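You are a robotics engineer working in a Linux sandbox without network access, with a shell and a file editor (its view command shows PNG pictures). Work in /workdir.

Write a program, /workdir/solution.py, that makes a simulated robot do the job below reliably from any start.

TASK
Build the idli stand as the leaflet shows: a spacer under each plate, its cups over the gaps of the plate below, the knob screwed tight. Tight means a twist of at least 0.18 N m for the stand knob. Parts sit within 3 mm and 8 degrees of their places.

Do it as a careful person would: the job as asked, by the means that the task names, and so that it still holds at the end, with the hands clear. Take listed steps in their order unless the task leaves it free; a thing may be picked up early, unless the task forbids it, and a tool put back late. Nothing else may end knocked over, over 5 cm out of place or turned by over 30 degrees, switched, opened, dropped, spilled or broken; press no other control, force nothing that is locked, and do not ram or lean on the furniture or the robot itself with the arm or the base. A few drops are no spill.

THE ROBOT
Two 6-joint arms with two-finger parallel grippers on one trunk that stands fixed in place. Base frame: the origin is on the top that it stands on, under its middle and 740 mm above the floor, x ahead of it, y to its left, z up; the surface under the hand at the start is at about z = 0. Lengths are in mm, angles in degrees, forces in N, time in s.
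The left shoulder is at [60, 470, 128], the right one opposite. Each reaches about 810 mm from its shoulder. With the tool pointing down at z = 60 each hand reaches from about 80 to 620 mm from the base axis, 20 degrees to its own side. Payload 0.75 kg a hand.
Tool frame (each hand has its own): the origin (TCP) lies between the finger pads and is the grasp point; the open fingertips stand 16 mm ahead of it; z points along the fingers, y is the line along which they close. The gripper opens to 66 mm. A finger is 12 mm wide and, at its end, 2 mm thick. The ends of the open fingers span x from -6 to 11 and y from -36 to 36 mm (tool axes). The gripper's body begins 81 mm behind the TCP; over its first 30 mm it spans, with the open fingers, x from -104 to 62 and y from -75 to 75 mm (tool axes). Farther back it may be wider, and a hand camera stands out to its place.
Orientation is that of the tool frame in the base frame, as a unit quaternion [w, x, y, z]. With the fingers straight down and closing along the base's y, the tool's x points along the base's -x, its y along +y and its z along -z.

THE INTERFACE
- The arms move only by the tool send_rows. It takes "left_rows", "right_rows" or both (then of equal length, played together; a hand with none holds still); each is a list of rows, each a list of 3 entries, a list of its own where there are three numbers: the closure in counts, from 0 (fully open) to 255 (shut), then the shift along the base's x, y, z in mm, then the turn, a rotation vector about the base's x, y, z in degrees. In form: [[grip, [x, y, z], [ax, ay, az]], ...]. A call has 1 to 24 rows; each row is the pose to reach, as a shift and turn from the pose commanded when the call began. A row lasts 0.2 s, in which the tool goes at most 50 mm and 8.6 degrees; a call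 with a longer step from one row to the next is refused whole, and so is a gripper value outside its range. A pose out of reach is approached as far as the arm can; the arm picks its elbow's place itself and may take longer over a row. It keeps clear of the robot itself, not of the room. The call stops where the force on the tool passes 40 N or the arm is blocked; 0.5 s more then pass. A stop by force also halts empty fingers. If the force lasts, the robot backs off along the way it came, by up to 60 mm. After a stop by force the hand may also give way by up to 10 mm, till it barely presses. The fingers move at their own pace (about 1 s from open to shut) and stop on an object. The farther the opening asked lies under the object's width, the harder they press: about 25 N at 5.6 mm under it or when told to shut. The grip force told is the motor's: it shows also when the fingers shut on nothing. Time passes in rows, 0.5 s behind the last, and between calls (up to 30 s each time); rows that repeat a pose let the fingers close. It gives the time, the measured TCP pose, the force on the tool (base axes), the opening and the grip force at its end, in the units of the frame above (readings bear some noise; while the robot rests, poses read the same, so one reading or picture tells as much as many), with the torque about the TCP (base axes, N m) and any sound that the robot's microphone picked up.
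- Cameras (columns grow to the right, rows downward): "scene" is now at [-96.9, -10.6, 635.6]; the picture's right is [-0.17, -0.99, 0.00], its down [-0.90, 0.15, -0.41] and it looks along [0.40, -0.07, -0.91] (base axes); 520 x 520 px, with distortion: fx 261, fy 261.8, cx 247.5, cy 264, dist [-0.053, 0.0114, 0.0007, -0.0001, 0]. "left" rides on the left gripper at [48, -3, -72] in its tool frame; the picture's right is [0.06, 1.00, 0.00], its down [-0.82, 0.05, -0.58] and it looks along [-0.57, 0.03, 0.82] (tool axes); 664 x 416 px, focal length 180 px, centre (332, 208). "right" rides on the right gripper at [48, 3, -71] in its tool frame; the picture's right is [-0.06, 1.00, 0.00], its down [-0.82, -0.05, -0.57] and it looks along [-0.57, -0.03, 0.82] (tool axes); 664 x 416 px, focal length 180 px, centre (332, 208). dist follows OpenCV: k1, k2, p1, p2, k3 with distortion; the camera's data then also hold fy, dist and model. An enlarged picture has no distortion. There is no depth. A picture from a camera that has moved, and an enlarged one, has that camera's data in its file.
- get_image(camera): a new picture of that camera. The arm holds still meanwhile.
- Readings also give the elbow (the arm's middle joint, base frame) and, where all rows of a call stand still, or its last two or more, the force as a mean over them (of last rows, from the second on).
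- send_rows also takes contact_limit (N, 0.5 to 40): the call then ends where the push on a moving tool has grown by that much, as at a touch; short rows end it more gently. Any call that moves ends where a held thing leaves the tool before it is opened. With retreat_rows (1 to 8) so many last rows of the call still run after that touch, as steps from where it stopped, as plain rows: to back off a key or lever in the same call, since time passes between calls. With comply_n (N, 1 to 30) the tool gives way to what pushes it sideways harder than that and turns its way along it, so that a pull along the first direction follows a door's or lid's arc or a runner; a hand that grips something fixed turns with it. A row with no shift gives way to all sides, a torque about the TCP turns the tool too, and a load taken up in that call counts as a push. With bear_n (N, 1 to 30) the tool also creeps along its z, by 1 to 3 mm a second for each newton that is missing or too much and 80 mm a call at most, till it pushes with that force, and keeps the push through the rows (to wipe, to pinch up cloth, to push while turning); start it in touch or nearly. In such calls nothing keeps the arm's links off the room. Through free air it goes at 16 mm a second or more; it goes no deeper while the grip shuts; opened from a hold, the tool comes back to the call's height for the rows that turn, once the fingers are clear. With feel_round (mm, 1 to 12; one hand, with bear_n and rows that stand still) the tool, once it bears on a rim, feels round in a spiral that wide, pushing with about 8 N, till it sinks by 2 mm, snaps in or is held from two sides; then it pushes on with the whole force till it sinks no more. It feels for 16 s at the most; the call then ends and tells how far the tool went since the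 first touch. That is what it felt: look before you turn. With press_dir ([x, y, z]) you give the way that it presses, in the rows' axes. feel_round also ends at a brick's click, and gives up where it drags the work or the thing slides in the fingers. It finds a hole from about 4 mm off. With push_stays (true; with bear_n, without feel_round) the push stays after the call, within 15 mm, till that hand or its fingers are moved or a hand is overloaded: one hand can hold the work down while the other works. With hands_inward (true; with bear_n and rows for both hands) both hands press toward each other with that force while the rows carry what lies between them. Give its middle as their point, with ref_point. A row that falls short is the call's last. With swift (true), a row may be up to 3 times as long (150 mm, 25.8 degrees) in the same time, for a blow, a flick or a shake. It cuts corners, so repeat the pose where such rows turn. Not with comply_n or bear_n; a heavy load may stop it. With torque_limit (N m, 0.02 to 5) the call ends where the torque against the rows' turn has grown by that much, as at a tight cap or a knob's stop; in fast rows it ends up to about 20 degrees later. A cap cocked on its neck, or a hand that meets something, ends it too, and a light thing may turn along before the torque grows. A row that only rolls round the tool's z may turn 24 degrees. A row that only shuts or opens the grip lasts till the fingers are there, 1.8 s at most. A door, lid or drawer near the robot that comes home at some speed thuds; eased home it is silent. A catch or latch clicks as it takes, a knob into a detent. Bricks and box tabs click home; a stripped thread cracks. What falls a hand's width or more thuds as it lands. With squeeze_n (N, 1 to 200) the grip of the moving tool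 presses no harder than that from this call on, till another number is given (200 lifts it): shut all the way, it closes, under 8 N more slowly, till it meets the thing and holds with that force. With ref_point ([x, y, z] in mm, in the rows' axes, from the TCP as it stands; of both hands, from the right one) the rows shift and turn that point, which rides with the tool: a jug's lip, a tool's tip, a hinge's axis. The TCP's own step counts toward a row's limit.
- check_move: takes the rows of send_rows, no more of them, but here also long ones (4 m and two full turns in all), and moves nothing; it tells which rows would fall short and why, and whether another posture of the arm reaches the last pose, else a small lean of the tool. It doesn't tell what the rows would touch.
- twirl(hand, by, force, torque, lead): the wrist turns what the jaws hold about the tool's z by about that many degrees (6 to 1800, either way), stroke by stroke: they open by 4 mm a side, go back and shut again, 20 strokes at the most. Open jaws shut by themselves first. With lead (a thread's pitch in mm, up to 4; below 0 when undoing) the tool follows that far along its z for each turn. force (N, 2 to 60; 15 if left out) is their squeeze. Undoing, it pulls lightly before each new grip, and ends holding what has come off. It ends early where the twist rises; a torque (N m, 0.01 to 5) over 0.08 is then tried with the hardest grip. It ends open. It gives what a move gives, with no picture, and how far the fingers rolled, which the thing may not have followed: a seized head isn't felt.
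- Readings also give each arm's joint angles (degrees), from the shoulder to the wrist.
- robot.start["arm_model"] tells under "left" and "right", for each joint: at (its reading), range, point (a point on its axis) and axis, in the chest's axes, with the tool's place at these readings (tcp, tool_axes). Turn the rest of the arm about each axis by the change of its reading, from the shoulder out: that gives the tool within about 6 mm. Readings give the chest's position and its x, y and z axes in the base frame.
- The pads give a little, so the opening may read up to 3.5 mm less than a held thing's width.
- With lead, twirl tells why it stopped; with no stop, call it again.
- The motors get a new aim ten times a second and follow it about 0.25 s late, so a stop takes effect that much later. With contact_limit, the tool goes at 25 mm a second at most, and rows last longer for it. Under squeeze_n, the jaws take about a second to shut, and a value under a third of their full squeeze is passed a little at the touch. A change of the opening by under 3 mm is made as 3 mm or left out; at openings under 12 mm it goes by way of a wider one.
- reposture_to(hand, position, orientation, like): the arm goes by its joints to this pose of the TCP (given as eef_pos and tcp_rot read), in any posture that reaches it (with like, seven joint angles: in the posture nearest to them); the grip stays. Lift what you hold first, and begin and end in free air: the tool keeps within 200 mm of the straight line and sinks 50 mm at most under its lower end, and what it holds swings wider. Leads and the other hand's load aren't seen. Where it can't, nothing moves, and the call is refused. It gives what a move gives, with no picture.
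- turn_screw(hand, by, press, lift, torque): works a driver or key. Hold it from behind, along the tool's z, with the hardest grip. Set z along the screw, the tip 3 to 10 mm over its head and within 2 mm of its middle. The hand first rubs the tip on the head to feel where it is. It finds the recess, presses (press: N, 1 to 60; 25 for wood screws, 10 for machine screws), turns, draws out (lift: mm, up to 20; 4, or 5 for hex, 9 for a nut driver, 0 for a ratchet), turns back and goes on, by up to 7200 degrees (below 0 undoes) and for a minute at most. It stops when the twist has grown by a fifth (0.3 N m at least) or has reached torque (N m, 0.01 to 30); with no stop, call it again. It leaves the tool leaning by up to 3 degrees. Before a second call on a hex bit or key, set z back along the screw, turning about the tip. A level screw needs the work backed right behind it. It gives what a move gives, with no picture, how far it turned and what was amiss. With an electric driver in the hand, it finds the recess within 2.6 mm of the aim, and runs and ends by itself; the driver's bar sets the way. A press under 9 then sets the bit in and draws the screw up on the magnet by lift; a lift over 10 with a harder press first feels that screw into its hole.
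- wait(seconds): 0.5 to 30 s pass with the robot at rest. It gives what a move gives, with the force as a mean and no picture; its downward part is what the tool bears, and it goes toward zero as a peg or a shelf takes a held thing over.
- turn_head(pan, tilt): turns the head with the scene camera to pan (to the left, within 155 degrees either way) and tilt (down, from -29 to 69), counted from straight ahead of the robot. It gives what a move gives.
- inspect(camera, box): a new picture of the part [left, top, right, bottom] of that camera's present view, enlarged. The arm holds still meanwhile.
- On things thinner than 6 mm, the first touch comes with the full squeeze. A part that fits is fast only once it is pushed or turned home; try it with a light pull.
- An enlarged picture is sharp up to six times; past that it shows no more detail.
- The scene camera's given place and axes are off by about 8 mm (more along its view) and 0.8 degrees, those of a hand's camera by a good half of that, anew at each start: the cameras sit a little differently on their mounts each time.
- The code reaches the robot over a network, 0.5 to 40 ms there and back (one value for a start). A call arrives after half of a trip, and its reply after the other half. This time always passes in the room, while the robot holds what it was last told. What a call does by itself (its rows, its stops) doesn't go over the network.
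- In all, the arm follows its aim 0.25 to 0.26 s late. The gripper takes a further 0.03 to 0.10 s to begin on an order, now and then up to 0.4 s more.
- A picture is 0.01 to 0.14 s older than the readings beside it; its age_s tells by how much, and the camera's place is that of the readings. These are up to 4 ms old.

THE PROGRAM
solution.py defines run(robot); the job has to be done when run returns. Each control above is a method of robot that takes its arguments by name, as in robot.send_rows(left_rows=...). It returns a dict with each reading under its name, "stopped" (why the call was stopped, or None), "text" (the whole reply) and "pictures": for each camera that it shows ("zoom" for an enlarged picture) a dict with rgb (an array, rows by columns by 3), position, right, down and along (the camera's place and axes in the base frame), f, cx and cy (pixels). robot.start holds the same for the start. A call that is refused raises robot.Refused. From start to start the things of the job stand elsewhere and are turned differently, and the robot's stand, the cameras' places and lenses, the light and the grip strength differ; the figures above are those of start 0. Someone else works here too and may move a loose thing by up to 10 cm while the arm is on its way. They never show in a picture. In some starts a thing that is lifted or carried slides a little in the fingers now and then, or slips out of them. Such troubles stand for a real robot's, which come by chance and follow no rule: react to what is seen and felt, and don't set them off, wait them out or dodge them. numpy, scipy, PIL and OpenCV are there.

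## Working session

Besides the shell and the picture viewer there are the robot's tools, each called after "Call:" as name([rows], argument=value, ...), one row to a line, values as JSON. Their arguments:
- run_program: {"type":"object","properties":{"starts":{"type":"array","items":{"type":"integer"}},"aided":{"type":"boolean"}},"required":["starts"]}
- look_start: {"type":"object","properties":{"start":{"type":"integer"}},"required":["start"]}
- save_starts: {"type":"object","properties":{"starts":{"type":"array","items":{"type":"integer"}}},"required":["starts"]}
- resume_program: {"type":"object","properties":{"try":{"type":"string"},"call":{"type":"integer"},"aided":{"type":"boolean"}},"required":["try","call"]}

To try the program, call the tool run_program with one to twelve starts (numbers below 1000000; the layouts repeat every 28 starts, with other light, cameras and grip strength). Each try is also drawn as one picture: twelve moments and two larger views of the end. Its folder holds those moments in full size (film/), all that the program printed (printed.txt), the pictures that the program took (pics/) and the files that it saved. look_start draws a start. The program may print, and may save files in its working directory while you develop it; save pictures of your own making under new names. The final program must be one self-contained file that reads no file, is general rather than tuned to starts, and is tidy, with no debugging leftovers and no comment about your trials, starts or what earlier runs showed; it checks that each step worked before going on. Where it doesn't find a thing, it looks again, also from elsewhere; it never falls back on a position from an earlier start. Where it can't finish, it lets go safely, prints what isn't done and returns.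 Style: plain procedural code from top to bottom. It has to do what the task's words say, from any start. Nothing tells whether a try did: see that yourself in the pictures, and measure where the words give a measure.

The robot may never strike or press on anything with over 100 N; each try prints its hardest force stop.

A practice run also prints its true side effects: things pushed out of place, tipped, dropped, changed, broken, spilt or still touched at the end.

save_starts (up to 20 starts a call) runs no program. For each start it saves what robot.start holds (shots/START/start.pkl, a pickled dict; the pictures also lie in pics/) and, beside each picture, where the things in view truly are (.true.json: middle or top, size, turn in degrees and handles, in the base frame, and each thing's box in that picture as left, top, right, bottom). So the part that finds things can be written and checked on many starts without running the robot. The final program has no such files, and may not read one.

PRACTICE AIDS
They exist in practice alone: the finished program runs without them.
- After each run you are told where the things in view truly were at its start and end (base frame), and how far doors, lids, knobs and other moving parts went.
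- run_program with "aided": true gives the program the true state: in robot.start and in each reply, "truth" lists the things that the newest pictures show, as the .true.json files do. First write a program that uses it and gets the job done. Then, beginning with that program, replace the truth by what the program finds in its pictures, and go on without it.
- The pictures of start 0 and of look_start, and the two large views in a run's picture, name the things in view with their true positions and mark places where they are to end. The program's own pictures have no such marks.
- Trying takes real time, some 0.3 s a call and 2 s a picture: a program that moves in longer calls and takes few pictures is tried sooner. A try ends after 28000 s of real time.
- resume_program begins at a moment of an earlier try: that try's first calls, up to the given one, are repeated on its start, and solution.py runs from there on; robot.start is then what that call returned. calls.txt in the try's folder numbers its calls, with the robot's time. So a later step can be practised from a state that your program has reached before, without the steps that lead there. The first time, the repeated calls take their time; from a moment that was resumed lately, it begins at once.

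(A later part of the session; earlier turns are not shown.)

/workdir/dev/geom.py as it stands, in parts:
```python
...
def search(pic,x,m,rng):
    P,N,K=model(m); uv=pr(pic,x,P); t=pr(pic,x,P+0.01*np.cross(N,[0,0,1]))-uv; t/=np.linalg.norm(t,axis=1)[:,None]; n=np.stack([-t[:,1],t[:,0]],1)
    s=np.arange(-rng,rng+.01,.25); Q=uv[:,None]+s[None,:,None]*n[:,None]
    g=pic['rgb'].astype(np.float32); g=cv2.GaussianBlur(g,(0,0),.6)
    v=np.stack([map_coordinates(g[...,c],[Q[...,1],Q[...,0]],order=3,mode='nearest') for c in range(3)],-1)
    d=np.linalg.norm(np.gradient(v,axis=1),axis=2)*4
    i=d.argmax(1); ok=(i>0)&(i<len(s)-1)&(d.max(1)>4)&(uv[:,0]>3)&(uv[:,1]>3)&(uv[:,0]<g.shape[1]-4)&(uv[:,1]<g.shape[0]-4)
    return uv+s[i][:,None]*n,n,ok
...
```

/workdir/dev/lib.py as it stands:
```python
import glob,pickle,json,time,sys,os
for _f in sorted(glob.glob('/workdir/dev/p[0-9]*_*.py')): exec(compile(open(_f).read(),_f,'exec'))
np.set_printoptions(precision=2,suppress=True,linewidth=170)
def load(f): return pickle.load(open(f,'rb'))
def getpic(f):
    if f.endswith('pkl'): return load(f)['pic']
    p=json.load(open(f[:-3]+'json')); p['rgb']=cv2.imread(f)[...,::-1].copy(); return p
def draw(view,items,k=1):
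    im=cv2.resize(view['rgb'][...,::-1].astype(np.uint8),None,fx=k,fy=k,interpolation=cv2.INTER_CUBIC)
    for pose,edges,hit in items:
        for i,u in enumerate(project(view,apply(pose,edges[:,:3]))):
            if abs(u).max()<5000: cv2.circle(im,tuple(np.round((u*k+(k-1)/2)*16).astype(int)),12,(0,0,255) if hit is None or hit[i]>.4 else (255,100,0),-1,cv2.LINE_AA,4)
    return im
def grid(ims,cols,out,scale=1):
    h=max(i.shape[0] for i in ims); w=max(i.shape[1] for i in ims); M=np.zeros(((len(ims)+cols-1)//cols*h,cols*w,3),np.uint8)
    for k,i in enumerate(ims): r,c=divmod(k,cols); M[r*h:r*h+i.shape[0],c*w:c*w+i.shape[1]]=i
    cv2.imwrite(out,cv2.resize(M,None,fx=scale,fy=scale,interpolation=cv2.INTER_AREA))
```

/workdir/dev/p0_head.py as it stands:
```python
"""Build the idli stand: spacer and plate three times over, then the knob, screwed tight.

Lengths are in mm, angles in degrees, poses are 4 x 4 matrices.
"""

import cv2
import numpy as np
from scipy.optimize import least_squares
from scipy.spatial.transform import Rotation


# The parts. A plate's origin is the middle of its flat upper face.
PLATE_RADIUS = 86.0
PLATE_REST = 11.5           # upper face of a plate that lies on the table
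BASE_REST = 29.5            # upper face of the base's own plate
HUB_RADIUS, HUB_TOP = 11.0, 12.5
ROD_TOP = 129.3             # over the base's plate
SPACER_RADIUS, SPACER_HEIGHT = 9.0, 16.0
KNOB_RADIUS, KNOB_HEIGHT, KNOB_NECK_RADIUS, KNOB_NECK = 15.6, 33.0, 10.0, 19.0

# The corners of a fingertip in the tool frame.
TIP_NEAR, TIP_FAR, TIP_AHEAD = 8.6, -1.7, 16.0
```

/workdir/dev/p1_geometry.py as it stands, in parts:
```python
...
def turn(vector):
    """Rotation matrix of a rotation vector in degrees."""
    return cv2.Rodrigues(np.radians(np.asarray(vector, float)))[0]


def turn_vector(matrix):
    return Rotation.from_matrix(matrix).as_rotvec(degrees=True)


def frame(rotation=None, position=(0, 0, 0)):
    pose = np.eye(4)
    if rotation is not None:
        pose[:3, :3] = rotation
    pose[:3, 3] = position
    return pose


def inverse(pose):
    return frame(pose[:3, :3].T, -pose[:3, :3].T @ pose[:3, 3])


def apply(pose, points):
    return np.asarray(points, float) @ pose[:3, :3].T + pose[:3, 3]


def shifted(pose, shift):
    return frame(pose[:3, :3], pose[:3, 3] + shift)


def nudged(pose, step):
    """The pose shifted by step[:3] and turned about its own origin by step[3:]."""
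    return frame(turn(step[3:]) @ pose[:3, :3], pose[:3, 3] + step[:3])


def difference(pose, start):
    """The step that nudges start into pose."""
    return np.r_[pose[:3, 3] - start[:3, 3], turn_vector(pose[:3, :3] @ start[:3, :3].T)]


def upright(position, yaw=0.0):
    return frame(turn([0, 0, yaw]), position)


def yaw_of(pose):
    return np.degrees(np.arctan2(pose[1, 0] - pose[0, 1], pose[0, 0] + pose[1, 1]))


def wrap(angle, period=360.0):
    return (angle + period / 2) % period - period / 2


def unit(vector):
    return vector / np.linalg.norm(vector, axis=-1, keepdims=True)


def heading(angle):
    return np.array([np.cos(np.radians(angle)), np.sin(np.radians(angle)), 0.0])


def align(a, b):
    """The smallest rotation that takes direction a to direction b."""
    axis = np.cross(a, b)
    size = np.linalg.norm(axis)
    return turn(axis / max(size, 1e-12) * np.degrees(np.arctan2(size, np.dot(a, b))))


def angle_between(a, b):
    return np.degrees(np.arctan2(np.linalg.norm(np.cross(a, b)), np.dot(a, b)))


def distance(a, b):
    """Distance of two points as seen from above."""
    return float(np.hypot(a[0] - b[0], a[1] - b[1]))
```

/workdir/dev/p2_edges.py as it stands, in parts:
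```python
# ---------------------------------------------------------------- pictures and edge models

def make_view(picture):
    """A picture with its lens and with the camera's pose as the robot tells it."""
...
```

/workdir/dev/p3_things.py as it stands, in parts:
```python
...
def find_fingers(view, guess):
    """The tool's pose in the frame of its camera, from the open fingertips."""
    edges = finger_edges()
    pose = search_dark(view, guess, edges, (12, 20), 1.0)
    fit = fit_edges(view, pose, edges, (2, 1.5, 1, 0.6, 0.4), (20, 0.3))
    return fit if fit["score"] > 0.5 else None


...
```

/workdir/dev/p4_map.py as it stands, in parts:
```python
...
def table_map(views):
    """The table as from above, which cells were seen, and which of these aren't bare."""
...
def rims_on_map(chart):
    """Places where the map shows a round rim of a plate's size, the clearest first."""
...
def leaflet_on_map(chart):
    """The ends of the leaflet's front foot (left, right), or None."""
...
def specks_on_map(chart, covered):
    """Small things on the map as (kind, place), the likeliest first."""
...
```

```bash
cd /workdir; cat > dev/p5_arm.py <<'E'

# ---------------------------------------------------------------- the arms

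UPPER_ARM, FOREARM, HAND = 305.9, 300.0, 200.0
WAIST_LIMIT = 75.0          # toward the robot's middle
FRICTION = np.array([0.28, 0.62, 0.48, 0.13, 0.12, 0.3])    # how far each joint trails its command
OPEN, SHUT = 0, 255


class Trouble(Exception):
    """A step that didn't work."""


def about_z(angle):
    return turn([0, 0, angle])


def about_y(angle):
    return turn([0, angle, 0])


def forward(arm, joints):
    """The tool's pose at these angles of waist, shoulder, elbow, forearm, wrist and hand."""
    upper = about_z(joints[0]) @ about_y(joints[1])
    lower = upper @ about_y(joints[2])
    tool = lower @ about_z(joints[3]) @ about_y(joints[4]) @ about_z(joints[5])
    return frame(tool, arm["shoulder"] + UPPER_ARM * upper[:, 2] + FOREARM * lower[:, 2] + HAND * tool[:, 2])


def backward(arm, pose):
    """The joint angles that give a pose; out of reach, the arm is stretched toward it."""
    wrist = pose[:3, 3] - HAND * pose[:3, 2] - arm["shoulder"]
    bend = np.arccos(np.clip((wrist @ wrist - UPPER_ARM ** 2 - FOREARM ** 2) / (2 * UPPER_ARM * FOREARM), -1, 1))
    waist, shoulder, elbow = np.degrees([
        np.arctan2(wrist[1], wrist[0]),
        np.arctan2(np.hypot(*wrist[:2]), wrist[2])
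        - np.arctan2(FOREARM * np.sin(bend), UPPER_ARM + FOREARM * np.cos(bend)), bend])
    rest = (about_z(waist) @ about_y(shoulder + elbow)).T @ pose[:3, :3]
    return np.r_[waist, shoulder, elbow, np.degrees([
        np.arctan2(rest[1, 2], rest[0, 2]), np.arccos(np.clip(rest[2, 2], -1, 1)),
        np.arctan2(rest[2, 1], -rest[2, 0])])]


def pose_at(arm, joints):
    """Where the tool truly is when the joints read so."""
    return shifted(forward(arm, joints + arm["offsets"]), arm["shift"])


def joints_for(arm, pose):
    return backward(arm, shifted(pose, -arm["shift"])) - arm["offsets"]


def tool_pose(arm):
    return pose_at(arm, arm["joints"])


def read_pose(reply, hand):
    w, x, y, z = reply[hand + "_tcp_rot"]
    return frame(Rotation.from_quat([x, y, z, w]).as_matrix(), reply[hand + "_eef_pos"])


def take_readings(arm, reply):
    arm["joints"] = backward(arm, read_pose(reply, arm["hand"]))
    arm["width"] = reply[arm["hand"] + "_gripper_width"]
    if reply["stopped"]:
        arm["command"] = read_pose(reply, arm["hand"])


def make_arm(robot, hand):
    start = robot.start
    shoulder = np.add(start["arm_model"][hand]["point"][1], start["chest position"])
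    pose = read_pose(start, hand)
    arm = {"robot": robot, "hand": hand, "side": np.sign(shoulder[1]), "shoulder": shoulder,
           "command": pose, "grip": OPEN, "sag": np.zeros(6), "offsets": np.zeros(6),
           "shift": np.zeros(3), "sightings": [], "lens": start["pictures"][hand],
           "mount": inverse(pose) @ make_view(start["pictures"][hand])["told"]}
    take_readings(arm, start)
    return arm


def send(arm, commands, **options):
    """Play a list of commanded poses; gives why the robot stopped, or None."""
    for first in range(0, len(commands), 24):
        steps = [difference(pose, arm["command"]) for pose in commands[first:first + 24]]
        rows = [[arm["grip"], step[:3].tolist(), step[3:].tolist()] for step in steps]
        reply = arm["robot"].send_rows(**{arm["hand"] + "_rows": rows}, **options)
        arm["command"] = nudged(arm["command"], steps[-1])
        take_readings(arm, reply)
        if "out of reach" in reply["text"]: print("OUT OF REACH", reply["text"][:300])  #dbg
        if reply["stopped"]:
            print("STOPPED", reply["stopped"])  #dbg
            return reply["stopped"]
    return None


def way(arm, start, end, shares):
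    """Poses between two, with the wrist swinging round the shoulder."""
    places, rotations = [], []
    for pose in (start, end):
        x, y, z = pose[:3, 3] - HAND * pose[:3, 2] - arm["shoulder"]
        places.append(np.array([np.degrees(np.arctan2(y, x)), np.hypot(x, y), z]))
        rotations.append(about_z(-places[-1][0]) @ pose[:3, :3])
    swing = turn_vector(rotations[1] @ rotations[0].T)
    poses = []
    for share in shares:
        angle, radius, height = places[0] + share * (places[1] - places[0])
        rotation = about_z(angle) @ turn(share * swing) @ rotations[0]
        poses.append(frame(rotation, arm["shoulder"] + radius * heading(angle) + height * UP + HAND * rotation[:, 2]))
    return poses


def move(arm, *targets, speed=170.0, touching=False):
    """Take the tool through the targets, each joint commanded ahead by what its friction takes."""
    path = []
    start = tool_pose(arm)
    for target in targets:
        marks = way(arm, start, target, np.linspace(0, 1, 5))
        steps = np.array([difference(b, a) for a, b in zip(marks, marks[1:])])
        seconds = 4 * max(np.linalg.norm(steps[:, :3], axis=1).max() / speed,
                          np.linalg.norm(steps[:, 3:], axis=1).max() / 32)
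        count = int(np.ceil(seconds / 0.2))
        paces = np.r_[0.5, np.ones(count - 1), 0.5] if count > 2 else np.ones(max(count, 1))
        path += way(arm, start, target, np.cumsum(paces) / paces.sum())
        start = target
    before = arm["joints"]
    aim, lead = before.copy(), backward(arm, arm["command"]) - before
    sense, commands = np.zeros(6), [arm["command"]]
    for pose in path:
        joints = joints_for(arm, pose)
        moves = abs(joints - aim) > 0.04
        sense[moves], aim[moves] = np.sign(joints - aim)[moves], joints[moves]
        lead[moves] = (arm["sag"] + sense * FRICTION)[moves]
        command = forward(arm, aim + lead)
        step = difference(command, commands[-1])
        if np.linalg.norm(step[:3]) > 49 or np.linalg.norm(step[3:]) > 8.4:
            commands.append(nudged(commands[-1], step / 2))
        commands.append(command)
    stopped = send(arm, commands[1:] + commands[-1:])
    if stopped and not touching:
        raise Trouble(f"the {arm['hand']} arm was stopped: {stopped}")
    if not touching:
        lead = backward(arm, arm["command"]) - arm["joints"]
        went = (arm["joints"] - before) * sense > 0.03
        arm["sag"] = np.where(went, lead - sense * FRICTION, np.clip(arm["sag"], lead - FRICTION, lead + FRICTION))


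def miss(arm, target):
    return difference(target, tool_pose(arm))


def settle(arm, target, across=0.5, upward=1.0):
    """Move to the target, and again while the readings show the tool beside it."""
    for _ in range(5):
        move(arm, target)
        off = miss(arm, target)
        print("   settle", off.round(2), arm["sag"].round(2))  #dbg2
        if np.hypot(*off[:2]) < across and abs(off[2]) < upward and np.linalg.norm(off[3:]) < 0.8:
            break


def set_grip(arm, grip):
    arm["grip"] = int(grip)
    send(arm, [arm["command"]] * 2)


def grip_for(width):
    return np.clip(SHUT * (1 - width / 66), OPEN, SHUT)


def tool_at(position, course, lean=0.0):
    """The tool pointing down and leaning along its course, with its camera behind."""
    return frame(about_z(course) @ about_y(180 - lean), position)


def bearing(arm, place):
    return np.degrees(np.arctan2(place[1] - arm["shoulder"][1], place[0] - arm["shoulder"][0]))


def at_height(pose, height):
    return shifted(pose, (height - pose[2, 3]) * UP)


def travel(arm, target, height=205.0):
    """Up to where nothing stands in the way, across, and down to the target."""
    start = tool_pose(arm)
    if distance(start[:3, 3], target[:3, 3]) < 12 and np.linalg.norm(miss(arm, target)[3:]) < 8:
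        return move(arm, target)
    stops = [at_height(pose, height) for pose in (start, target) if pose[2, 3] < height - 8]
    move(arm, *stops, target)


def park(arm):
    place = arm["shoulder"] + [260, -20 * arm["side"], 160]
    target = tool_at(place, bearing(arm, place))
    if np.linalg.norm(miss(arm, target)[:3]) > 50:
        travel(arm, target)

E
cat > dev/p6_look.py <<'E'

# ---------------------------------------------------------------- looking

def zoom(robot, camera, lens, pose, centre, radius):
    """An enlarged view of the ball round centre, for a camera at pose."""
    local = apply(inverse(pose), centre)
    flat = local[:2] / max(local[2], 1)
    square = min(flat @ flat, 3.0)
    k1, k2 = lens.get("dist", (0, 0))[:2]
    middle = np.array([lens["cx"], lens["cy"]]) + lens["f"] * flat * (1 + k1 * square + k2 * square ** 2)
    size = np.array(lens["rgb"].shape[1::-1])
    half = lens["f"] * radius / max(local[2], 1) * np.sqrt(1 + flat ** 2)
    span = size * np.clip((2 * half / size).max(), 1 / 6, 1)
    corner = np.clip(middle - span / 2, 0, size - span)
    reply = robot.inspect(camera=camera, box=[int(round(v)) for v in (*corner, *(corner + span))])
    view = make_view(reply["pictures"]["zoom"])
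    view["pose"] = pose
    return view


def scene_view(job, centre, radius):
    return zoom(job["robot"], "scene", job["lens"], job["eye"], centre, radius)


def hand_view(arm, centre, radius):
    return zoom(arm["robot"], arm["hand"], arm["lens"], tool_pose(arm) @ arm["mount"], centre, radius)


def sight(finder, view, guess, **search):
    """Fit a thing in a view; the fit's "place" is its pose in the room."""
    fit = finder(view, inverse(view["pose"]) @ guess, **search)
    keep(finder, view, guess, search, fit)  #dbg
    if fit:
        fit["place"] = view["pose"] @ fit["pose"]
    return fit


def tilt_of(pose):
    return angle_between(pose[:3, 2], UP)


def levelled(pose):
    return upright(pose[:3, 3], yaw_of(pose))


def find_mount(arm):
    """Tell the hand camera's place on the tool from the open fingertips."""
    for radius in (42, 60, 100):
        view = hand_view(arm, apply(tool_pose(arm), [3, 0, 10]), radius)
        fit = find_fingers(view, inverse(arm["mount"]))
        if fit:
            arm["mount"] = arm["first mount"] = inverse(fit["pose"])
            return
    raise Trouble(f"the {arm['hand']} camera doesn't show the fingers")


def calibrate(arm, plate_seen, plate):
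    """Add a sighting of a plate that stands at a known pose, and fit the arm's errors anew."""
    arm["sightings"].append((arm["joints"], plate_seen, plate))

    def adopt(errors):
        arm["offsets"], arm["shift"] = errors[:6], errors[6:9]
        arm["mount"] = frame(turn(errors[9:])) @ arm["first mount"]

    def misfit(errors):
        adopt(errors)
        misses = [difference(pose_at(arm, joints) @ arm["mount"] @ seen, known) / np.repeat([1.0, 0.3], 3)
                  for joints, seen, known in arm["sightings"]]
        return np.r_[np.ravel(misses), errors / [2, 2, 2, 4, 4, 5, 10, 10, 3, 0.5, 0.5, 0.5]]

    arm["errors"] = least_squares(misfit, arm.get("errors", np.zeros(12)), loss="soft_l1", f_scale=2).x
    adopt(arm["errors"])
    print("  calib", arm["hand"], arm["errors"].round(1), (misfit(arm["errors"])[:-12].reshape(-1, 6) * np.repeat([1.0, 0.3], 3))[-1].round(2))  #dbg


def plate_from_scene(job, guess, **search):
    spread = search.get("spread", 12)
    return sight(find_plate, scene_view(job, guess[:3, 3], PLATE_RADIUS + 4 + spread), guess, **search)


def plate_from_hand(arm, guess, **search):
    spread = search.get("spread", 12)
    return sight(find_plate, hand_view(arm, guess[:3, 3], PLATE_RADIUS + spread), guess, **search)


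def scene_map(job):
    return table_map([scene_view(job, [x, y, 0], 195) for x in (130, 470) for y in (-340, 0, 340)])


def shadow_of(eye, place, radius):
    """The map's cells that a level disc hides from a camera at eye."""
    stretch = (eye[2] - PLATE_REST) / max(eye[2] - place[2], 20)
    return np.linalg.norm(MAP_POINTS - (eye + stretch * (place - eye)), axis=-1) < radius * stretch


def top_plate(job):
    """Pose of the plate that lies uppermost on the stand."""
    return shifted(job["stand"], job["plates"] * STOREY * UP)


def rod_tip(job):
    return job["stand"][:3, 3] + ROD_TOP * UP


def set_scene_camera(job):
    """Level the scene camera by the plates, and tell the base from the loose ones."""
    for pan, tilt in ((0, 63), (0, 55), (8, 68), (-8, 60)):
        job["robot"].turn_head(pan=pan, tilt=tilt)
        job["lens"] = job["robot"].get_image(camera="scene")["pictures"]["scene"]
        job["eye"] = make_view(job["lens"])["told"]
        places = []
        for place in rims_on_map(scene_map(job)):
            fit = plate_from_scene(job, upright(place), spread=24, yaw_spread=44)
            if fit and fit["holes"] >= 7 and all(distance(fit["place"][:3, 3], p[:3, 3]) > 100 for p in places):
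                places.append(fit["place"])
            if len(places) == 4:
                eye = job["eye"][:3, 3]
                level = frame(position=eye) @ frame(align(unit(sum(p[:3, 2] for p in places)), UP)) @ frame(position=-eye)
                places = sorted((level @ place for place in places), key=lambda place: place[2, 3])
                lift = (PLATE_REST - np.mean([place[2, 3] for place in places[:3]])) * UP
                job["eye"] = shifted(level @ job["eye"], lift)
                job["stand"] = levelled(shifted(places[3], lift))
                print("level", [(shifted(p, lift)[:3, 3].round(1).tolist(), round(tilt_of(p), 2)) for p in places])  #dbg
                return
    raise Trouble("the base and the three plates weren't found")


def survey(job):
    """Find the loose things and the leaflet with the scene camera."""
    for arm in job["arms"]:
        park(arm)
    chart = scene_map(job)
    eye, top = job["eye"][:3, 3], top_plate(job)[:3, 3]
    covered = (MAP_POINTS[..., 0] > 640) | (abs(MAP_POINTS[..., 1]) > 560)
    for height in np.arange(10, ROD_TOP + BASE_REST + 10, 5):
        covered |= shadow_of(eye, [top[0], top[1], height], PLATE_RADIUS + 5 if height < top[2] + 6 else 12)
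    things = []
    for place in rims_on_map(chart):
        if distance(place, top) > 140 and len(things) < 3 - job["plates"]:
            fit = plate_from_scene(job, upright(place), yaw_spread=44, depth=0.03)
            if fit and fit["holes"] >= 6:
                things.append({"kind": "plate", "pose": fit["place"]})
                covered |= shadow_of(eye, place, PLATE_RADIUS + 5)
    specks = specks_on_map(chart, covered)
    for kind, count, height in (("spacer", 3 - job["spacers"], SPACER_HEIGHT), ("knob", 1, 0.65 * KNOB_HEIGHT)):
        for place in [place for its_kind, place in specks if its_kind == kind][:count]:
            place = eye + (place - eye) * (eye[2] - height) / (eye[2] - place[2])
            things.append({"kind": kind, "pose": upright([place[0], place[1], 0])})
    job["things"] = things
    foot = leaflet_on_map(chart)
    if foot is not None and "leaflet" not in job:
        job["leaflet"] = eye + (foot - eye) * eye[2] / (eye[2] - PLATE_REST)
    print("survey", [(t["kind"][0], t["pose"][:2, 3].round().tolist()) for t in things], job.get("leaflet", np.zeros((2, 3)))[:, :2].round().tolist())  #dbg

E
cat > dev/p7_plan.py <<'E'

# ---------------------------------------------------------------- choosing how to reach

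def both_sides(points):
    return np.array([[x, side * y, z] for x, y, z in points for side in (-1, 1)], float)


FINGER_POINTS = both_sides([(-5, 37, 16), (11, 37, 16), (-12, 48, -25), (20, 48, -25)])
BODY_POINTS = both_sides([(-18, 58, -55), (25, 58, -55), (66, 22, -58), (-104, 30, -81), (-70, 30, -81),
                          (62, 35, -81), (-35, 75, -81), (35, 75, -81), (0, 75, -81), (-104, 30, -135),
                          (75, 35, -135), (-35, 75, -115), (35, 75, -115), (-50, 40, -200), (50, 40, -200)])
HAND_POINTS = np.vstack([FINGER_POINTS, BODY_POINTS])
SIZES = {"plate": (PLATE_RADIUS, PLATE_REST + HUB_TOP), "spacer": (SPACER_RADIUS, SPACER_HEIGHT),
         "knob": (KNOB_RADIUS, KNOB_HEIGHT)}
LEANS = (0, 8, -8, 15, -15, 22, -22, 30, -30)


def obstacles(job, but=None, stand=True):
    """What stands on the table, as upright cylinders: x, y, radius, top."""
    columns = [(0, 0, 58, 60), (-15, 0, 50, 700)] + [(*arm["shoulder"][:2], 125, 90) for arm in job["arms"]]
    columns += [(*thing["pose"][:2, 3], *SIZES[thing["kind"]]) for thing in job["things"] if thing is not but]
    if stand:
        x, y, top = top_plate(job)[:3, 3]
        columns += [(x, y, PLATE_RADIUS, top + 3), (x, y, HUB_RADIUS, rod_tip(job)[2])]
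    return np.array(columns, float)


def clearance(job, points, columns):
    """The least gap between the points and the columns or the leaflet."""
    beside = np.linalg.norm(points[:, None, :2] - columns[:, :2], axis=2) - columns[:, 2]
    gap = np.maximum(beside, points[:, 2:] - columns[:, 3]).min()
    if "leaflet" in job:
        left, right = job["leaflet"]
        along = unit(left - right)
        behind = (points - right) @ np.cross(along, UP)
        aside = abs((points - (left + right) / 2) @ along) - distance(left, right) / 2
        slope = np.radians(LEAFLET_LEAN)
        before = points[:, 2] * np.sin(slope) - behind * np.cos(slope)
        gap = min(gap, np.maximum.reduce([before, aside, points[:, 2] - LEAFLET_HEIGHT]).min())
    return gap


def strain(arm, pose):
    """How awkward a pose is for the arm; infinite where it can't be reached."""
    waist, shoulder, elbow, _, wrist, _ = joints_for(arm, pose)
    inward = -arm["side"] * waist
    roll = abs(wrap(yaw_of(pose @ frame(about_y(180))) - waist))
    if inward > WAIST_LIMIT or inward < -60 or shoulder > 79 or not 14 < elbow < 160 or not 15 < wrist < 123 or roll > 86:
        return np.inf
    return (max(inward - 71, 0) / 4) ** 2 + (max(40 - elbow, 0) / 20) ** 2 + (max(wrist - 116, 0) / 7) ** 2 + (roll / 80) ** 2


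def cost_of(job, arm, pose, columns, rise):
    """How awkward it is to come down to a pose from rise mm above it."""
    cost = max(strain(arm, pose), strain(arm, shifted(pose, rise * UP)))
    if np.isfinite(cost):
        gap = min(clearance(job, apply(pose, HAND_POINTS), columns), apply(pose, BODY_POINTS)[:, 2].min())
        cost += (max(30 - gap, 0) / 10) ** 2 if gap > 5 else np.inf
    return cost


def grip_point(kind, lean):
    """The tool's pose in the frame of an upright part that it grips with this lean."""
    pose = tool_at([0, 0, 0], 0, lean)
    between = np.array([(TIP_NEAR + TIP_FAR) / 2, 0, TIP_AHEAD - 6])
    tips = apply(pose, np.array([[TIP_NEAR, 0, TIP_AHEAD], [TIP_FAR, 0, TIP_AHEAD]]) - between)
    lowest = {"plate": 2.0, "spacer": 3.0, "knob": KNOB_NECK - 1}[kind]
    return shifted(pose, (lowest - tips[:, 2].min()) * UP - pose[:3, :3] @ between)


def gripping(kind, place, course, lean):
    return upright(place, course) @ grip_point(kind, lean)


def courses(arm, place):
    return bearing(arm, place) + np.arange(-90, 91, 10)


def plan_transfer(job, thing, goal, goal_yaw=None, leans=LEANS, onto_rod=True):
    """The easiest way to take a thing to goal: its cost, arm, lean and both courses."""
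    kind, place = thing["kind"], thing["pose"][:3, 3]
    at_pick, at_goal = obstacles(job, thing), obstacles(job, thing, stand=not onto_rod)
    best = {"cost": np.inf}
    for arm in job["arms"]:
        for lean in leans:
            def cost(where, course, columns):
                pose = gripping(kind, where, course, lean)
                return cost_of(job, arm, pose, columns, max(CARRY_HEIGHT - where[2], 0))

            ends = [(cost(goal, course, at_goal), course) for course in courses(arm, goal)]
            if min(ends)[0] + (lean / 18) ** 2 >= best["cost"]:
                continue
            for course in courses(arm, place):
                pick = cost(place, course, at_pick) + (lean / 18) ** 2
                if pick >= best["cost"]:
                    continue
                if goal_yaw is not None:
                    turned = wrap(course + goal_yaw - yaw_of(thing["pose"]) - bearing(arm, goal), 90)
                    ends = [(cost(goal, end, at_goal), end) for end in bearing(arm, goal) + turned + [-90, 0, 90]]
                if pick + min(ends)[0] < best["cost"]:
                    best = {"cost": pick + min(ends)[0], "arm": arm, "lean": lean, "course": course,
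                            "end course": min(ends)[1], "thing": thing}
    return best

E
python3 - <<'E'
import re
s=open('/workdir/dev/p0_head.py').read()
s=s.replace("""ROD_TOP = 129.3             # over the base's plate
""","""ROD_TOP = 129.3             # over the base's plate
STOREY = 30.0               # from one plate of the stand to the next
""").replace("""# The corners of a fingertip""","""LEAFLET_HEIGHT, LEAFLET_LEAN = 265.0, 24.0
CARRY_HEIGHT = 185.0        # of a carried part's origin, clear of the rod

# The corners of a fingertip""")
open('/workdir/dev/p0_head.py','w').write(s)
E
cat > /tmp/plan.py <<'E'
exec(open('/workdir/dev/lib.py').read())
class R: pass
def mkjob(s):
    r=R(); r.start=load(f'/workdir/shots/{s}/start.pkl')
    job={'arms':[make_arm(r,h) for h in ('left','right')],'plates':0,'spacers':0,'things':[]}
    for t in json.load(open(f'/workdir/shots/{s}/pics/000_scene.true.json'))['things']:
        c=np.array(t['centre']); n=t['name']
        if n=='idli stand base': job['stand']=upright([c[0],c[1],BASE_REST],t['yaw'])
        elif n=='leaflet':
            a=heading(t['yaw']); f=np.r_[c[:2],0]-96*np.cross(UP,a); job['leaflet']=np.array([f-210*a,f+210*a])
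        else:
            k=n.split()[-1]; job['things'].append({'kind':k,'pose':upright([c[0],c[1],PLATE_REST if k=='plate' else 0],t['yaw'])})
    return job
if __name__=='__main__':
  for s in range(14):
    job=mkjob(s); out=[]; t0=time.time()
    if 'stand' not in job or len(job['things'])!=7: print(s,'missing',len(job['things'])); 
    for kind in ['spacer','plate']*3+['knob']:
        ts=[t for t in job['things'] if t['kind']==kind]
        if not ts: continue
        t=min(ts,key=lambda t:distance(t['pose'][:3,3],rod_tip(job)))
        p=plan_transfer(job,t,rod_tip(job),yaw_of(job['stand'])+45*(job['plates']+1) if kind=='plate' else None,leans=(0,) if kind=='knob' else LEANS)
        out.append(f"{kind[0]}:{p['arm']['hand'][0]}{p['lean']:+d}/{p['cost']:.1f}" if np.isfinite(p['cost']) else kind[0]+':NONE')
        job['things']=[x for x in job['things'] if x is not t]; job['plates']+=kind=='plate'
    print(s,job['stand'][:2,3],' '.join(out),round(time.time()-t0,1))
E
python3 /tmp/plan.py
```

```text
0 [202. -70.] s:l+15/1.2 p:r+0/0.1 s:l+15/1.1 p:l+22/2.4 s:l+15/1.1 p:r+0/0.1 k:NONE 0.6
1 [221.  47.] s:r+8/0.6 p:l-8/0.8 s:l+0/0.0 p:r+8/0.7 s:l+0/0.0 p:r+8/0.6 k:l+0/0.7 0.6
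2 [311. -41.] s:l+15/1.1 p:r+0/0.1 s:l+22/2.1 p:l+15/0.9 s:r+15/1.4 p:r+0/0.1 k:NONE 0.5
3 [179. -11.] s:l+22/2.2 p:r+8/0.9 s:l+15/1.1 p:l-8/1.4 s:l-22/3.1 p:r-8/0.8 k:NONE 0.6
4 [166. -59.] s:r+15/1.0 p:r-22/3.3 s:l+15/2.0 p:l+15/6.9 s:l+15/1.9 p:r-8/0.8 k:NONE 0.6
5 [264.   9.] s:l+22/3.6 p:l+0/0.1 s:l+15/1.2 p:r+0/0.8 s:l+0/0.1 p:r+8/0.2 k:NONE 0.6
6 [220. -33.] s:l+8/0.3 p:r+0/0.0 s:r+8/0.3 p:r+0/0.2 s:l+8/0.3 p:l+8/1.0 k:NONE 0.6
7 [369.  60.] s:l+30/5.1 p:r+30/3.0 s:l+8/0.2 p:l+15/1.0 s:l+8/0.2 p:r+30/2.9 k:l+0/0.7 0.5
8 [185.   0.] s:r-8/1.4 p:l+22/2.4 s:l+15/1.0 p:r-8/1.1 s:l-8/0.7 p:r-8/0.7 k:l+0/1.1 0.7
9 [191.  16.] s:r+8/0.7 p:r+15/1.6 s:l+8/0.7 p:l-8/0.5 s:l-8/0.4 p:r+8/0.8 k:l+0/0.6 0.6
10 [188. -42.] s:l+8/1.8 p:r+8/0.4 s:l+15/1.1 p:l+8/1.3 s:l+22/2.0 p:r+8/0.4 k:NONE 0.6
11 [260.  55.] s:l+15/1.3 p:r+15/1.0 s:l+8/0.3 p:r+15/0.9 s:l+8/0.2 p:l+0/0.0 k:NONE 0.6
12 [206.  31.] s:l+8/0.8 p:l-15/4.1 s:l+22/1.9 p:r+8/0.5 s:l+0/0.0 p:r-8/2.6 k:l+0/0.0 0.6
13 [355.  26.] s:l+30/9.9 p:r+15/1.5 s:l+8/0.2 p:r+22/1.6 s:l+8/0.7 p:l+8/0.3 k:NONE 0.5
```

```bash
cd /workdir; cat > dev/p8_handle.py <<'E'

# ---------------------------------------------------------------- handling the parts

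FINDERS = {"plate": find_plate, "spacer": find_spacer, "knob": find_knob}
GRIP_WIDTHS = {"plate": 2 * HUB_RADIUS, "spacer": 2 * SPACER_RADIUS, "knob": 2 * KNOB_RADIUS}
UNDERSIDES = {"plate": HUB_BOTTOM, "spacer": 0.0, "knob": 0.0}


def viewpoint(job, arm, place, away, lean, roll):
    """A pose that points the tool at place, as near as may be to this lean and roll."""
    columns = obstacles(job)
    options = []
    for its_lean in LEANS:
        for course in courses(arm, place):
            pose = tool_at(place, course, its_lean) @ frame(position=-away * UP)
            cost = cost_of(job, arm, pose, columns, 0)
            wish = ((its_lean - lean) / 15) ** 2 + ((course - bearing(arm, place) - roll) / 40) ** 2
            options.append((3 * cost + wish, pose))
    cost, pose = min(options, key=lambda option: option[0])
    return pose if np.isfinite(cost) else None


def learn_arm(job, arm):
    """Look at plates from several poses to learn where the hand truly goes."""
    find_mount(arm)
    plates = sorted((thing["pose"] for thing in job["things"] if thing["kind"] == "plate"),
                    key=lambda pose: distance(pose[:3, 3], arm["shoulder"]))
    own = [pose for pose in plates if pose[1, 3] * arm["side"] > 0] or plates[:1]
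    tour = [(own[0], 230, 0, 0), (job["stand"], 230, 15, 0), (own[-1], 130, 22, 45), (own[0], 120, -15, -45),
            (job["stand"], 240, 25, -30), (own[0], 200, 10, 30)]
    for plate, away, lean, roll in tour:
        pose = viewpoint(job, arm, plate[:3, 3], away, lean, roll)
        if pose is None or len(arm["sightings"]) >= 4:
            continue
        travel(arm, pose, 235)
        search = {"spread": 24, "lean": 3} if arm["sightings"] else {"spread": 50, "lean": 6, "yaw_spread": 16, "depth": 0.12}
        fit = plate_from_hand(arm, plate, **search)
        if not fit or fit["holes"] < 6:
            continue
        now = plate_from_scene(job, plate, spread=6, yaw_spread=4, depth=0)
        if now and distance(now["place"][:3, 3], plate[:3, 3]) < 3:
            calibrate(arm, fit["pose"], levelled(plate))
    if len(arm["sightings"]) < 2:
        raise Trouble(f"the {arm['hand']} camera didn't find the plates")
    park(arm)


def part_from_hand(arm, kind, guess, spread):
    """The pose of a part near guess, as the hand's camera shows it, or None."""
    if kind == "plate":
        fit = plate_from_hand(arm, guess, spread=spread)
        return fit and fit["place"]
    middle = apply(guess, SIZES[kind][1] / 2 * UP)
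    fit = sight(FINDERS[kind], hand_view(arm, middle, 1.5 * SIZES[kind][0] + spread), guess, spread=spread)
    if not fit:
        return None
    return frame(align(guess[:3, 2], fit["place"][:3, 2]) @ guess[:3, :3], fit["place"][:3, 3])


def holds(arm, kind):
    return arm["grip"] == SHUT and -5.5 < arm["width"] - GRIP_WIDTHS[kind] < 3


def in_hand(arm, kind, guess):
    """The held part's pose in the tool frame."""
    if not holds(arm, kind):
        raise Trouble(f"the {kind} isn't between the fingers")
    for spread in (5, 14):
        pose = part_from_hand(arm, kind, tool_pose(arm) @ guess, spread)
        if pose is not None:
            print("  held", kind, arm["width"], difference(inverse(tool_pose(arm)) @ pose, guess).round(2))  #dbg
            return inverse(tool_pose(arm)) @ pose
    raise Trouble(f"the {kind} doesn't show between the fingers")


def take(plan):
    """Pick up the plan's thing; gives its pose in the tool frame."""
    arm, thing, kind = plan["arm"], plan["thing"], plan["thing"]["kind"]
    rest = PLATE_REST if kind == "plate" else 0.0
    place = np.r_[thing["pose"][:2, 3], rest]
    for rise, spread in ((75, 16), (24, 7)):
        travel(arm, shifted(gripping(kind, place, plan["course"], plan["lean"]), rise * UP))
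        pose = part_from_hand(arm, kind, upright(place, yaw_of(thing["pose"])), spread)
        if pose is None:
            raise Trouble(f"the {kind} isn't where it was seen")
        print("  saw", kind, (pose[:3, 3] - place).round(2), round(tilt_of(pose), 2))  #dbg
        thing["pose"] = pose
        eye = (tool_pose(arm) @ arm["mount"])[:3, 3]
        height = pose[2, 3] if kind == "plate" else rest + np.clip(pose[2, 3] - rest, -3, 3) / 2
        place = eye + (pose[:3, 3] - eye) * (eye[2] - height) / (eye[2] - pose[2, 3])
    grasp = gripping(kind, place, plan["course"], plan["lean"])
    move(arm, shifted(grasp, 6 * UP), speed=60)
    settle(arm, grasp, 1.0, 0.8)
    held = inverse(tool_pose(arm)) @ upright(place, yaw_of(thing["pose"]))
    set_grip(arm, SHUT)
    if not holds(arm, kind):
        raise Trouble(f"the fingers missed the {kind}")
    move(arm, shifted(tool_pose(arm), 25 * UP), speed=60)
    return in_hand(arm, kind, held)


def let_go(arm, kind):
    """Open the fingers and rise straight up."""
    set_grip(arm, grip_for(GRIP_WIDTHS[kind] + 22))
    move(arm, shifted(tool_pose(arm), 20 * UP), at_height(tool_pose(arm), max(tool_pose(arm)[2, 3] + 25, 205)), speed=110)


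def over_rod(job, arm, kind, held, yaw):
    """Measure the held part and the rod in one frame; gives the part in the tool frame and the rod's tip."""
    held = in_hand(arm, kind, held)
    if kind == "plate":
        fit = plate_from_scene(job, tool_pose(arm) @ held, spread=8, yaw_spread=4, depth=0.03)
        if not fit:
            raise Trouble("the held plate doesn't show")
        print("  scene-arm", difference(fit["place"], tool_pose(arm) @ held).round(2), fit["holes"], round(fit["score"], 2))  #dbg
        return held, rod_tip(job) + (tool_pose(arm) @ held)[:3, 3] - fit["place"][:3, 3]
    fit = plate_from_hand(arm, top_plate(job), spread=10, yaw_spread=48 if job["plates"] else 8, depth=0.03)
    if not fit:
        raise Trouble("the stand isn't where it was seen")
    tip = apply(fit["place"], (ROD_TOP - job["plates"] * STOREY) * UP)
    print("  rod", (tip - rod_tip(job)).round(2), round(tilt_of(fit["place"]), 2), fit["holes"], round(fit["score"], 2))  #dbg
    return held, tip


def set_on_rod(job, plan, held, yaw):
    """Bring the held part's bore over the rod's tip and feed it on."""
    arm, kind = plan["arm"], plan["thing"]["kind"]
    tip = rod_tip(job)

    def tool_for(gap):
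        return upright(tip + (gap - UNDERSIDES[kind]) * UP, yaw) @ inverse(held)

    travel(arm, tool_for(22), max(205, tool_for(22)[2, 3]))
    held, tip = over_rod(job, arm, kind, held, yaw)
    for attempt in range(4):
        settle(arm, tool_for(4), 0.8, 1.5)
        held, tip = over_rod(job, arm, kind, held, yaw)
        off = miss(arm, tool_for(4))
        print("  off", off.round(2))  #dbg
        if np.hypot(*off[:2]) > 0.6:
            settle(arm, tool_for(3))
        move(arm, tool_for(-9), speed=15, touching=True)
        off = miss(arm, tool_for(-9))
        print("  fed", off.round(2))  #dbg
        if off[2] > -4:
            return held, tip
        move(arm, tool_for(12), speed=30, touching=True)
    raise Trouble(f"the {kind} doesn't go onto the rod")


def add_part(job, plan, yaw):
    arm, kind = plan["arm"], plan["thing"]["kind"]
    set_grip(arm, OPEN)
    held = take(plan)
    if yaw is None:
        yaw = yaw_of(gripping(kind, [0, 0, 0], plan["end course"], plan["lean"]) @ held)
    else:
        yaw += 90 * round(wrap(yaw_of(gripping(kind, [0, 0, 0], plan["end course"], plan["lean"]) @ held) - yaw) / 90)
    held, tip = set_on_rod(job, plan, held, yaw)
    seat = job["plates"] * STOREY + (STOREY if kind == "plate" else HUB_TOP)
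    depth = min(ROD_TOP - seat - 2, 70 + np.linalg.norm(held[:3, 3]))
    end = upright(tip - depth * UP, yaw) @ inverse(held)
    move(arm, end, speed=45, touching=True)
    print("  down", miss(arm, end).round(2))  #dbg
    let_go(arm, kind)

E
sed -i 's/^HUB_RADIUS, HUB_TOP = 11.0, 12.5/HUB_RADIUS, HUB_TOP, HUB_BOTTOM = 11.0, 12.5, -8.0/; s/^STOREY = 30.0 /STOREY = 35.0 /' dev/p0_head.py
cat > dev/debug.py <<'E'
import pickle, time
np.set_printoptions(suppress=True, linewidth=170)
KEPT = [0]
def keep(finder, view, guess, search, fit):
    KEPT[0] += 1
    name = f"k{KEPT[0]:03d}_{finder.__name__[5:]}"
    pickle.dump(dict(view={k: (v.astype(np.uint8) if k == "rgb" else v) for k, v in view.items() if isinstance(k, str)}, guess=guess, search=search, fit=fit), open(name + ".pkl", "wb"))
    print("    ", name, fit and (round(fit["score"], 2), fit.get("holes")))
E
cat > build.py <<'E'
import sys,glob,re
# usage: build.py final | build.py [-v] main.py
args=sys.argv[1:]; final='final' in args; verbose='-v' in args
files=sorted(glob.glob('/workdir/dev/p[0-9]*_*.py'))
extra=[a for a in args if a.endswith('.py')]
out=[]
for f in files+([] if final else ['/workdir/dev/debug.py'])+extra:
    for l in open(f).read().strip('\n').split('\n'):
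        if l.endswith('#dbg2') and not verbose: continue
        if final and re.search(r'#dbg2?$',l): continue
        out.append(l)
    out+=['','']
open('/workdir/solution.py','w').write('\n'.join(out).rstrip('\n')+'\n')
compile(open('/workdir/solution.py').read(),'solution.py','exec')
print(len(out),'lines')
E
cat > dev/x1.py <<'E'
def run(robot):
    job = {"robot": robot, "arms": [make_arm(robot, h) for h in ("left", "right")], "plates": 0, "spacers": 0, "things": []}
    for arm in job["arms"]: park(arm)
    set_scene_camera(job)
    survey(job)
    for arm in job["arms"]: learn_arm(job, arm)
    for kind in ("spacer", "plate"):
        thing = min((t for t in job["things"] if t["kind"] == kind), key=lambda t: distance(t["pose"][:3, 3], rod_tip(job)))
        yaw = yaw_of(job["stand"]) + 45 if kind == "plate" else None
        plan = plan_transfer(job, thing, rod_tip(job), yaw)
        print(kind, plan["arm"]["hand"], plan["lean"], plan["course"], plan["end course"])
        add_part(job, plan, yaw)
        job["things"] = [t for t in job["things"] if t is not thing]
        job[kind + "s"] += 1
        park(plan["arm"])
        fit = plate_from_scene(job, top_plate(job), yaw_spread=48)
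        print("top", fit and (fit["place"][:3, 3].round(2), yaw_of(fit["place"]), tilt_of(fit["place"])), job["stand"][:3, 3], yaw_of(job["stand"]))
        job["stand"][:2, 3] = fit["place"][:2, 3]
        scene_view(job, top_plate(job)[:3, 3] + 40 * UP, 40)
E
python3 build.py -v dev/x1.py
```

```text
1167 lines
```

Call:
run_program(starts=[1], aided=true)

```text
start 1: the program ran to its end; ended at 123 s after 108 calls; force stops 0; side effects: none; picture: runs/008_start1/film.png
truly, at the start (base frame, mm): idli stand base middle [221.0, 47.0, 79.0], turned -79.0 degrees; spacer middle [286.0, 324.0, 8.0], turned 26.0 degrees; idli plate middle [125.0, 282.0, 13.0], turned -87.0 degrees; spacer middle [297.0, 264.0, 8.0], turned -17.0 degrees; idli plate middle [142.0, -241.0, 13.0], turned 121.0 degrees; spacer middle [248.0, -93.0, 8.0], turned 36.0 degrees; idli plate middle [422.0, -300.0, 13.0], turned 27.0 degrees; stand knob middle [392.0, 104.0, 17.0], turned 46.0 degrees; leaflet middle [569.0, 287.0, 133.0], turned -89.0 degrees
truly, at the end (base frame, mm): idli stand base middle [220.0, 51.0, 79.0], turned -79.0 degrees; spacer middle [286.0, 324.0, 8.0], turned 26.0 degrees; idli plate middle [219.0, 52.0, 65.0], turned -124.0 degrees; spacer middle [297.0, 264.0, 8.0], turned -17.0 degrees; idli plate middle [142.0, -241.0, 13.0], turned 121.0 degrees; spacer middle [220.0, 51.0, 52.0], turned 56.0 degrees; idli plate middle [422.0, -300.0, 13.0], turned 27.0 degrees; stand knob middle [392.0, 104.0, 17.0], turned 46.0 degrees; leaflet middle [569.0, 287.0, 133.0], turned -89.0 degrees
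  settle [ 0.31  0.28 -0.12  0.01  0.09 -0.09] [ 0.47 -1.33  0.59 -1.18 -0.74  0.35]
     k029_spacer (0.61, None)
  held spacer 16.6 [-0.02  0.    0.02 -0.01 -0.08  0.  ]
     k030_plate (0.76, 12)
  rod [ 0.66  0.81 -0.02] 0.46 12 0.76
  off [ 0.82  0.39  0.18 -0.07  0.09 -0.09]
   settle [ 0.52  0.39 -1.82 -0.07  0.09 -0.09] [ 0.4  -1.14  0.6  -1.12 -0.85  0.38]
   settle [ 0.02 -1.31 -2.32 -0.64  0.21 -0.01] [ 0.36 -0.89  0.54 -1.11 -0.38  0.38]
   settle [-0.08  0.57  0.56  0.4  -0.12  0.06] [ 0.38 -1.16  0.93 -1.11 -0.92  0.38]
   settle [-1.18  0.96  4.38  0.07 -0.26  0.2 ] [ 0.38 -0.99 -0.18 -1.11 -0.11  0.4 ]
   settle [-0.18  0.67  1.67  0.1   0.07 -0.02] [ 0.38 -0.83 -0.77 -1.01  0.25  0.4 ]
  fed [-0.09 -0.46 -2.02 -0.16  0.02 -0.11]
  down [-0.24  0.13 -6.04 -0.33 -0.11 -0.5 ]
     k031_plate (0.79, 12)
top (array([219.67,  48.46,  29.61]), np.float64(11.284903448387086), np.float64(0.06039014729199357)) [219.58635597  48.04609268  29.81195156] 11.233361306853944
plate left -15 -61.461019711163274 -98.05211911879826
     k032_plate (0.65, 9)
  saw plate [0.08 0.26 0.84] 0.16
     k033_plate (0.63, 9)
  saw plate [ 0.46  0.28 -0.11] 0.13
   settle [-0.44 -0.69  0.04 -0.27  0.29 -0.38] [-0.89  1.82 -0.45  0.77 -1.6  -0.81]
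     k034_plate (0.45, 6)
  held plate 19.9 [ 0.24  1.02 -1.26  0.82  0.09 -3.23]
     k035_plate (0.5, 7)
  held plate 19.9 [ 0.07 -0.1  -0.07 -0.15  0.    0.  ]
     k036_plate (0.5, 7)
  scene-arm [ 0.58  0.24 -0.02 -0.16  0.1   0.06] 7 0.5
   settle [-0.78  0.18  2.09  0.1  -0.06  0.29] [-0.64 -1.46  1.47  1.29 -1.67 -0.5 ]
   settle [ 0.94  0.08 -2.32 -0.03  0.02 -0.15] [-0.54 -1.53  1.97  1.29 -2.19 -0.3 ]
   settle [-0.57 -0.03 -0.39  0.28 -0.02 -0.13] [-0.65 -1.53  1.81  1.39 -1.94 -0.25]
     k037_plate (0.5, 7)
  held plate 19.9 [-0.02  0.01 -0.03  0.01 -0.03 -0.04]
     k038_plate (0.51, 7)
  scene-arm [ 0.79  0.6  -0.34 -0.03  0.23  0.06] 7 0.51
  off [-0.8  -0.37 -0.1   0.31 -0.02 -0.17]
   settle [ 0.79  0.84 -0.7   0.3  -0.07  0.24] [-0.58 -1.44  1.84  1.52 -1.79 -0.39]
   settle [ 0.29 -0.35 -1.06  0.04  0.34 -0.13] [-0.45 -1.24  1.68  1.26 -1.75 -0.13]
   settle [ 0.4   0.14 -0.81  0.2  -0.17  0.39] [-0.45 -1.09  1.63  1.39 -1.69 -0.51]
  fed [-0.3  -1.04  0.96 -0.22 -0.29 -0.04]
  down [ 0.96 -4.24 -0.36 -0.09 -0.   -0.05]
     k039_plate (0.71, 11)
top (array([218.53,  52.46,  63.37]), np.float64(56.30415638534616), np.float64(0.09808695727352676)) [219.67208675  48.46443107  29.81195156] 11.233361306853944
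```

```bash
cd /workdir; head -75 runs/008_start1/printed.txt; cat runs/008_start1/calls.txt | tail -5; ls runs/008_start1/pics | tail -12
```

```text
rim [ 136. -246.   12.] 0.86
rim [220.  42.  12.] 0.85
rim [ 412. -302.   12.] 0.83
rim [116. 272.  12.] 0.79
rim [534. 254.  12.] 0.41
rim [  56. -446.   12.] 0.32
rim [ 66. 444.  12.] 0.32
     k001_plate (0.75, 12)
     k002_plate (0.79, 12)
     k003_plate (0.63, 12)
     k004_plate (0.77, 12)
level [([422.7, -298.6, 10.9], np.float64(0.05)), ([123.2, 283.0, 11.6], np.float64(0.04)), ([141.3, -240.0, 12.0], np.float64(0.03)), ([219.6, 48.0, 29.8], np.float64(0.05))]
rim [ 142. -240.   12.] 0.91
rim [124. 284.  12.] 0.9
rim [ 422. -298.   12.] 0.84
rim [230.  50.  12.] 0.76
rim [550. 266.  12.] 0.4
rim [ 58. 442.  12.] 0.34
rim [546. 442.  12.] 0.33
     k005_plate (0.75, 12)
     k006_plate (0.78, 12)
     k007_plate (0.64, 12)
speck [249. -92.  12.] 272.0 20.0 1.0 1.32
speck [286. 326.  12.] 272.0 18.0 1.0 1.29
speck [298. 267.  12.] 292.0 20.0 1.0 1.38
speck [398. 106.  12.] 1216.0 48.0 1.0 0.52
survey [('p', [141.0, -240.0]), ('p', [123.0, 283.0]), ('p', [422.0, -298.0]), ('s', [247.0, -92.0]), ('s', [284.0, 324.0]), ('s', [295.0, 265.0]), ('k', [390.0, 105.0])] [[472.0, 501.0], [478.0, 79.0]]
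     k008_plate (0.75, 12)
     k009_plate (0.77, 12)
  calib left [ 0.1  0.2 -0.2  1.9  1.1 -1.2 -0.7 -1.1  0.2 -0.   0.  -0. ] [ 0.01  0.01 -0.02 -0.02  0.01 -0.  ]
     k010_plate (0.73, 12)
     k011_plate (0.78, 12)
  calib left [-0.5  0.1 -0.1  2.   1.1 -1.8  0.8 -0.6  0.1 -0.   0.  -0. ] [ 0.05  0.06 -0.    0.02  0.03  0.  ]
     k012_plate (0.71, 12)
     k013_plate (0.77, 12)
  calib left [-0.5  0.1 -0.1  1.9  1.2 -1.8  1.1 -0.9 -0.  -0.1 -0.  -0. ] [ 0.12  0.19  0.01  0.06 -0.07 -0.08]
     k014_plate (0.76, 12)
     k015_plate (0.6, 9)
  calib left [-0.5  0.1 -0.1  1.9  1.2 -1.8  1.  -0.9 -0.  -0.1 -0.  -0. ] [ 0.08  0.03 -0.04  0.08  0.04  0.  ]
     k016_plate (0.79, 12)
     k017_plate (0.76, 12)
  calib right [-0.1 -0.1 -0.2  0.1  0.4 -1.2  1.7 -0.4  0.1 -0.   0.  -0. ] [-0.02  0.   -0.01 -0.   -0.01 -0.  ]
     k018_plate (0.76, 12)
     k019_plate (0.78, 12)
  calib right [ 0.2 -0.4  0.1  0.1  0.3 -0.8  3.2  0.2  0.2  0.1  0.  -0. ] [ 0.02 -0.12 -0.04 -0.05  0.03  0.09]
     k020_plate (0.67, 12)
     k021_plate (0.63, 12)
  calib right [ 0.2 -0.5  0.4 -0.3  0.2 -0.8  1.7  1.8  0.2 -0.2  0.1 -0. ] [-0.    0.03  1.76  0.25 -0.06  0.05]
     k022_plate (0.79, 12)
     k023_plate (0.62, 9)
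  calib right [ 0.1 -0.5  0.3 -0.2  0.2 -1.   1.2  2.1  0.1 -0.2  0.1 -0. ] [ 0.56 -0.21 -0.45 -0.1  -0.04 -0.24]
spacer right 8 73.70729823226829 82.87521080701973
     k024_spacer (0.62, None)
  saw spacer [ 1.53 -1.75  1.07] 0.37
     k025_spacer (0.69, None)
  saw spacer [0.24 0.02 0.34] 0.16
   settle [-0.04 -0.03  0.47 -0.2   0.02 -0.16] [ 0.61  0.17 -0.82 -1.68 -0.01  1.64]
     k026_spacer (0.66, None)
  held spacer 16.6 [ 0.28 -0.03 -1.36 -0.74 -0.16  0.11]
     k027_spacer (0.62, None)
  held spacer 16.6 [-0.02 -0.06  0.16  0.12  0.14 -0.02]
     k028_plate (0.76, 12)
  rod [ 0.16  0.7  -0.3 ] 0.4 12 0.76
   settle [-1.09 -0.44  2.56  0.23 -0.18  0.05] [ 0.52 -1.46  0.78 -1.26 -0.83  0.3 ]
   settle [ 0.31  0.28 -0.12  0.01  0.09 -0.09] [ 0.47 -1.33  0.59 -1.18 -0.74  0.35]
     k029_spacer (0.61, None)
  held spacer 16.6 [-0.02  0.    0.02 -0.01 -0.08  0.  ]
     k030_plate (0.76, 12)
  rod [ 0.66  0.81 -0.02] 0.46 12 0.76
  off [ 0.82  0.39  0.18 -0.07  0.09 -0.09]
   settle [ 0.52  0.39 -1.82 -0.07  0.09 -0.09] [ 0.4  -1.14  0.6  -1.12 -0.85  0.38]
   settle [ 0.02 -1.31 -2.32 -0.64  0.21 -0.01] [ 0.36 -0.89  0.54 -1.11 -0.38  0.38]
   settle [-0.08  0.57  0.56  0.4  -0.12  0.06] [ 0.38 -1.16  0.93 -1.11 -0.92  0.38]
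   settle [-1.18  0.96  4.38  0.07 -0.26  0.2 ] [ 0.38 -0.99 -0.18 -1.11 -0.11  0.4 ]
   settle [-0.18  0.67  1.67  0.1   0.07 -0.02] [ 0.38 -0.83 -0.77 -1.01  0.25  0.4 ]
104 116.9 s send_rows
105 119.0 s send_rows
106 123.2 s send_rows
107 123.2 s inspect
108 123.5 s inspect
108_zoom.json
108_zoom.png
109_zoom.json
109_zoom.png
113_zoom.json
113_zoom.png
114_zoom.json
114_zoom.png
126_zoom.json
126_zoom.png
127_zoom.json
127_zoom.png
```

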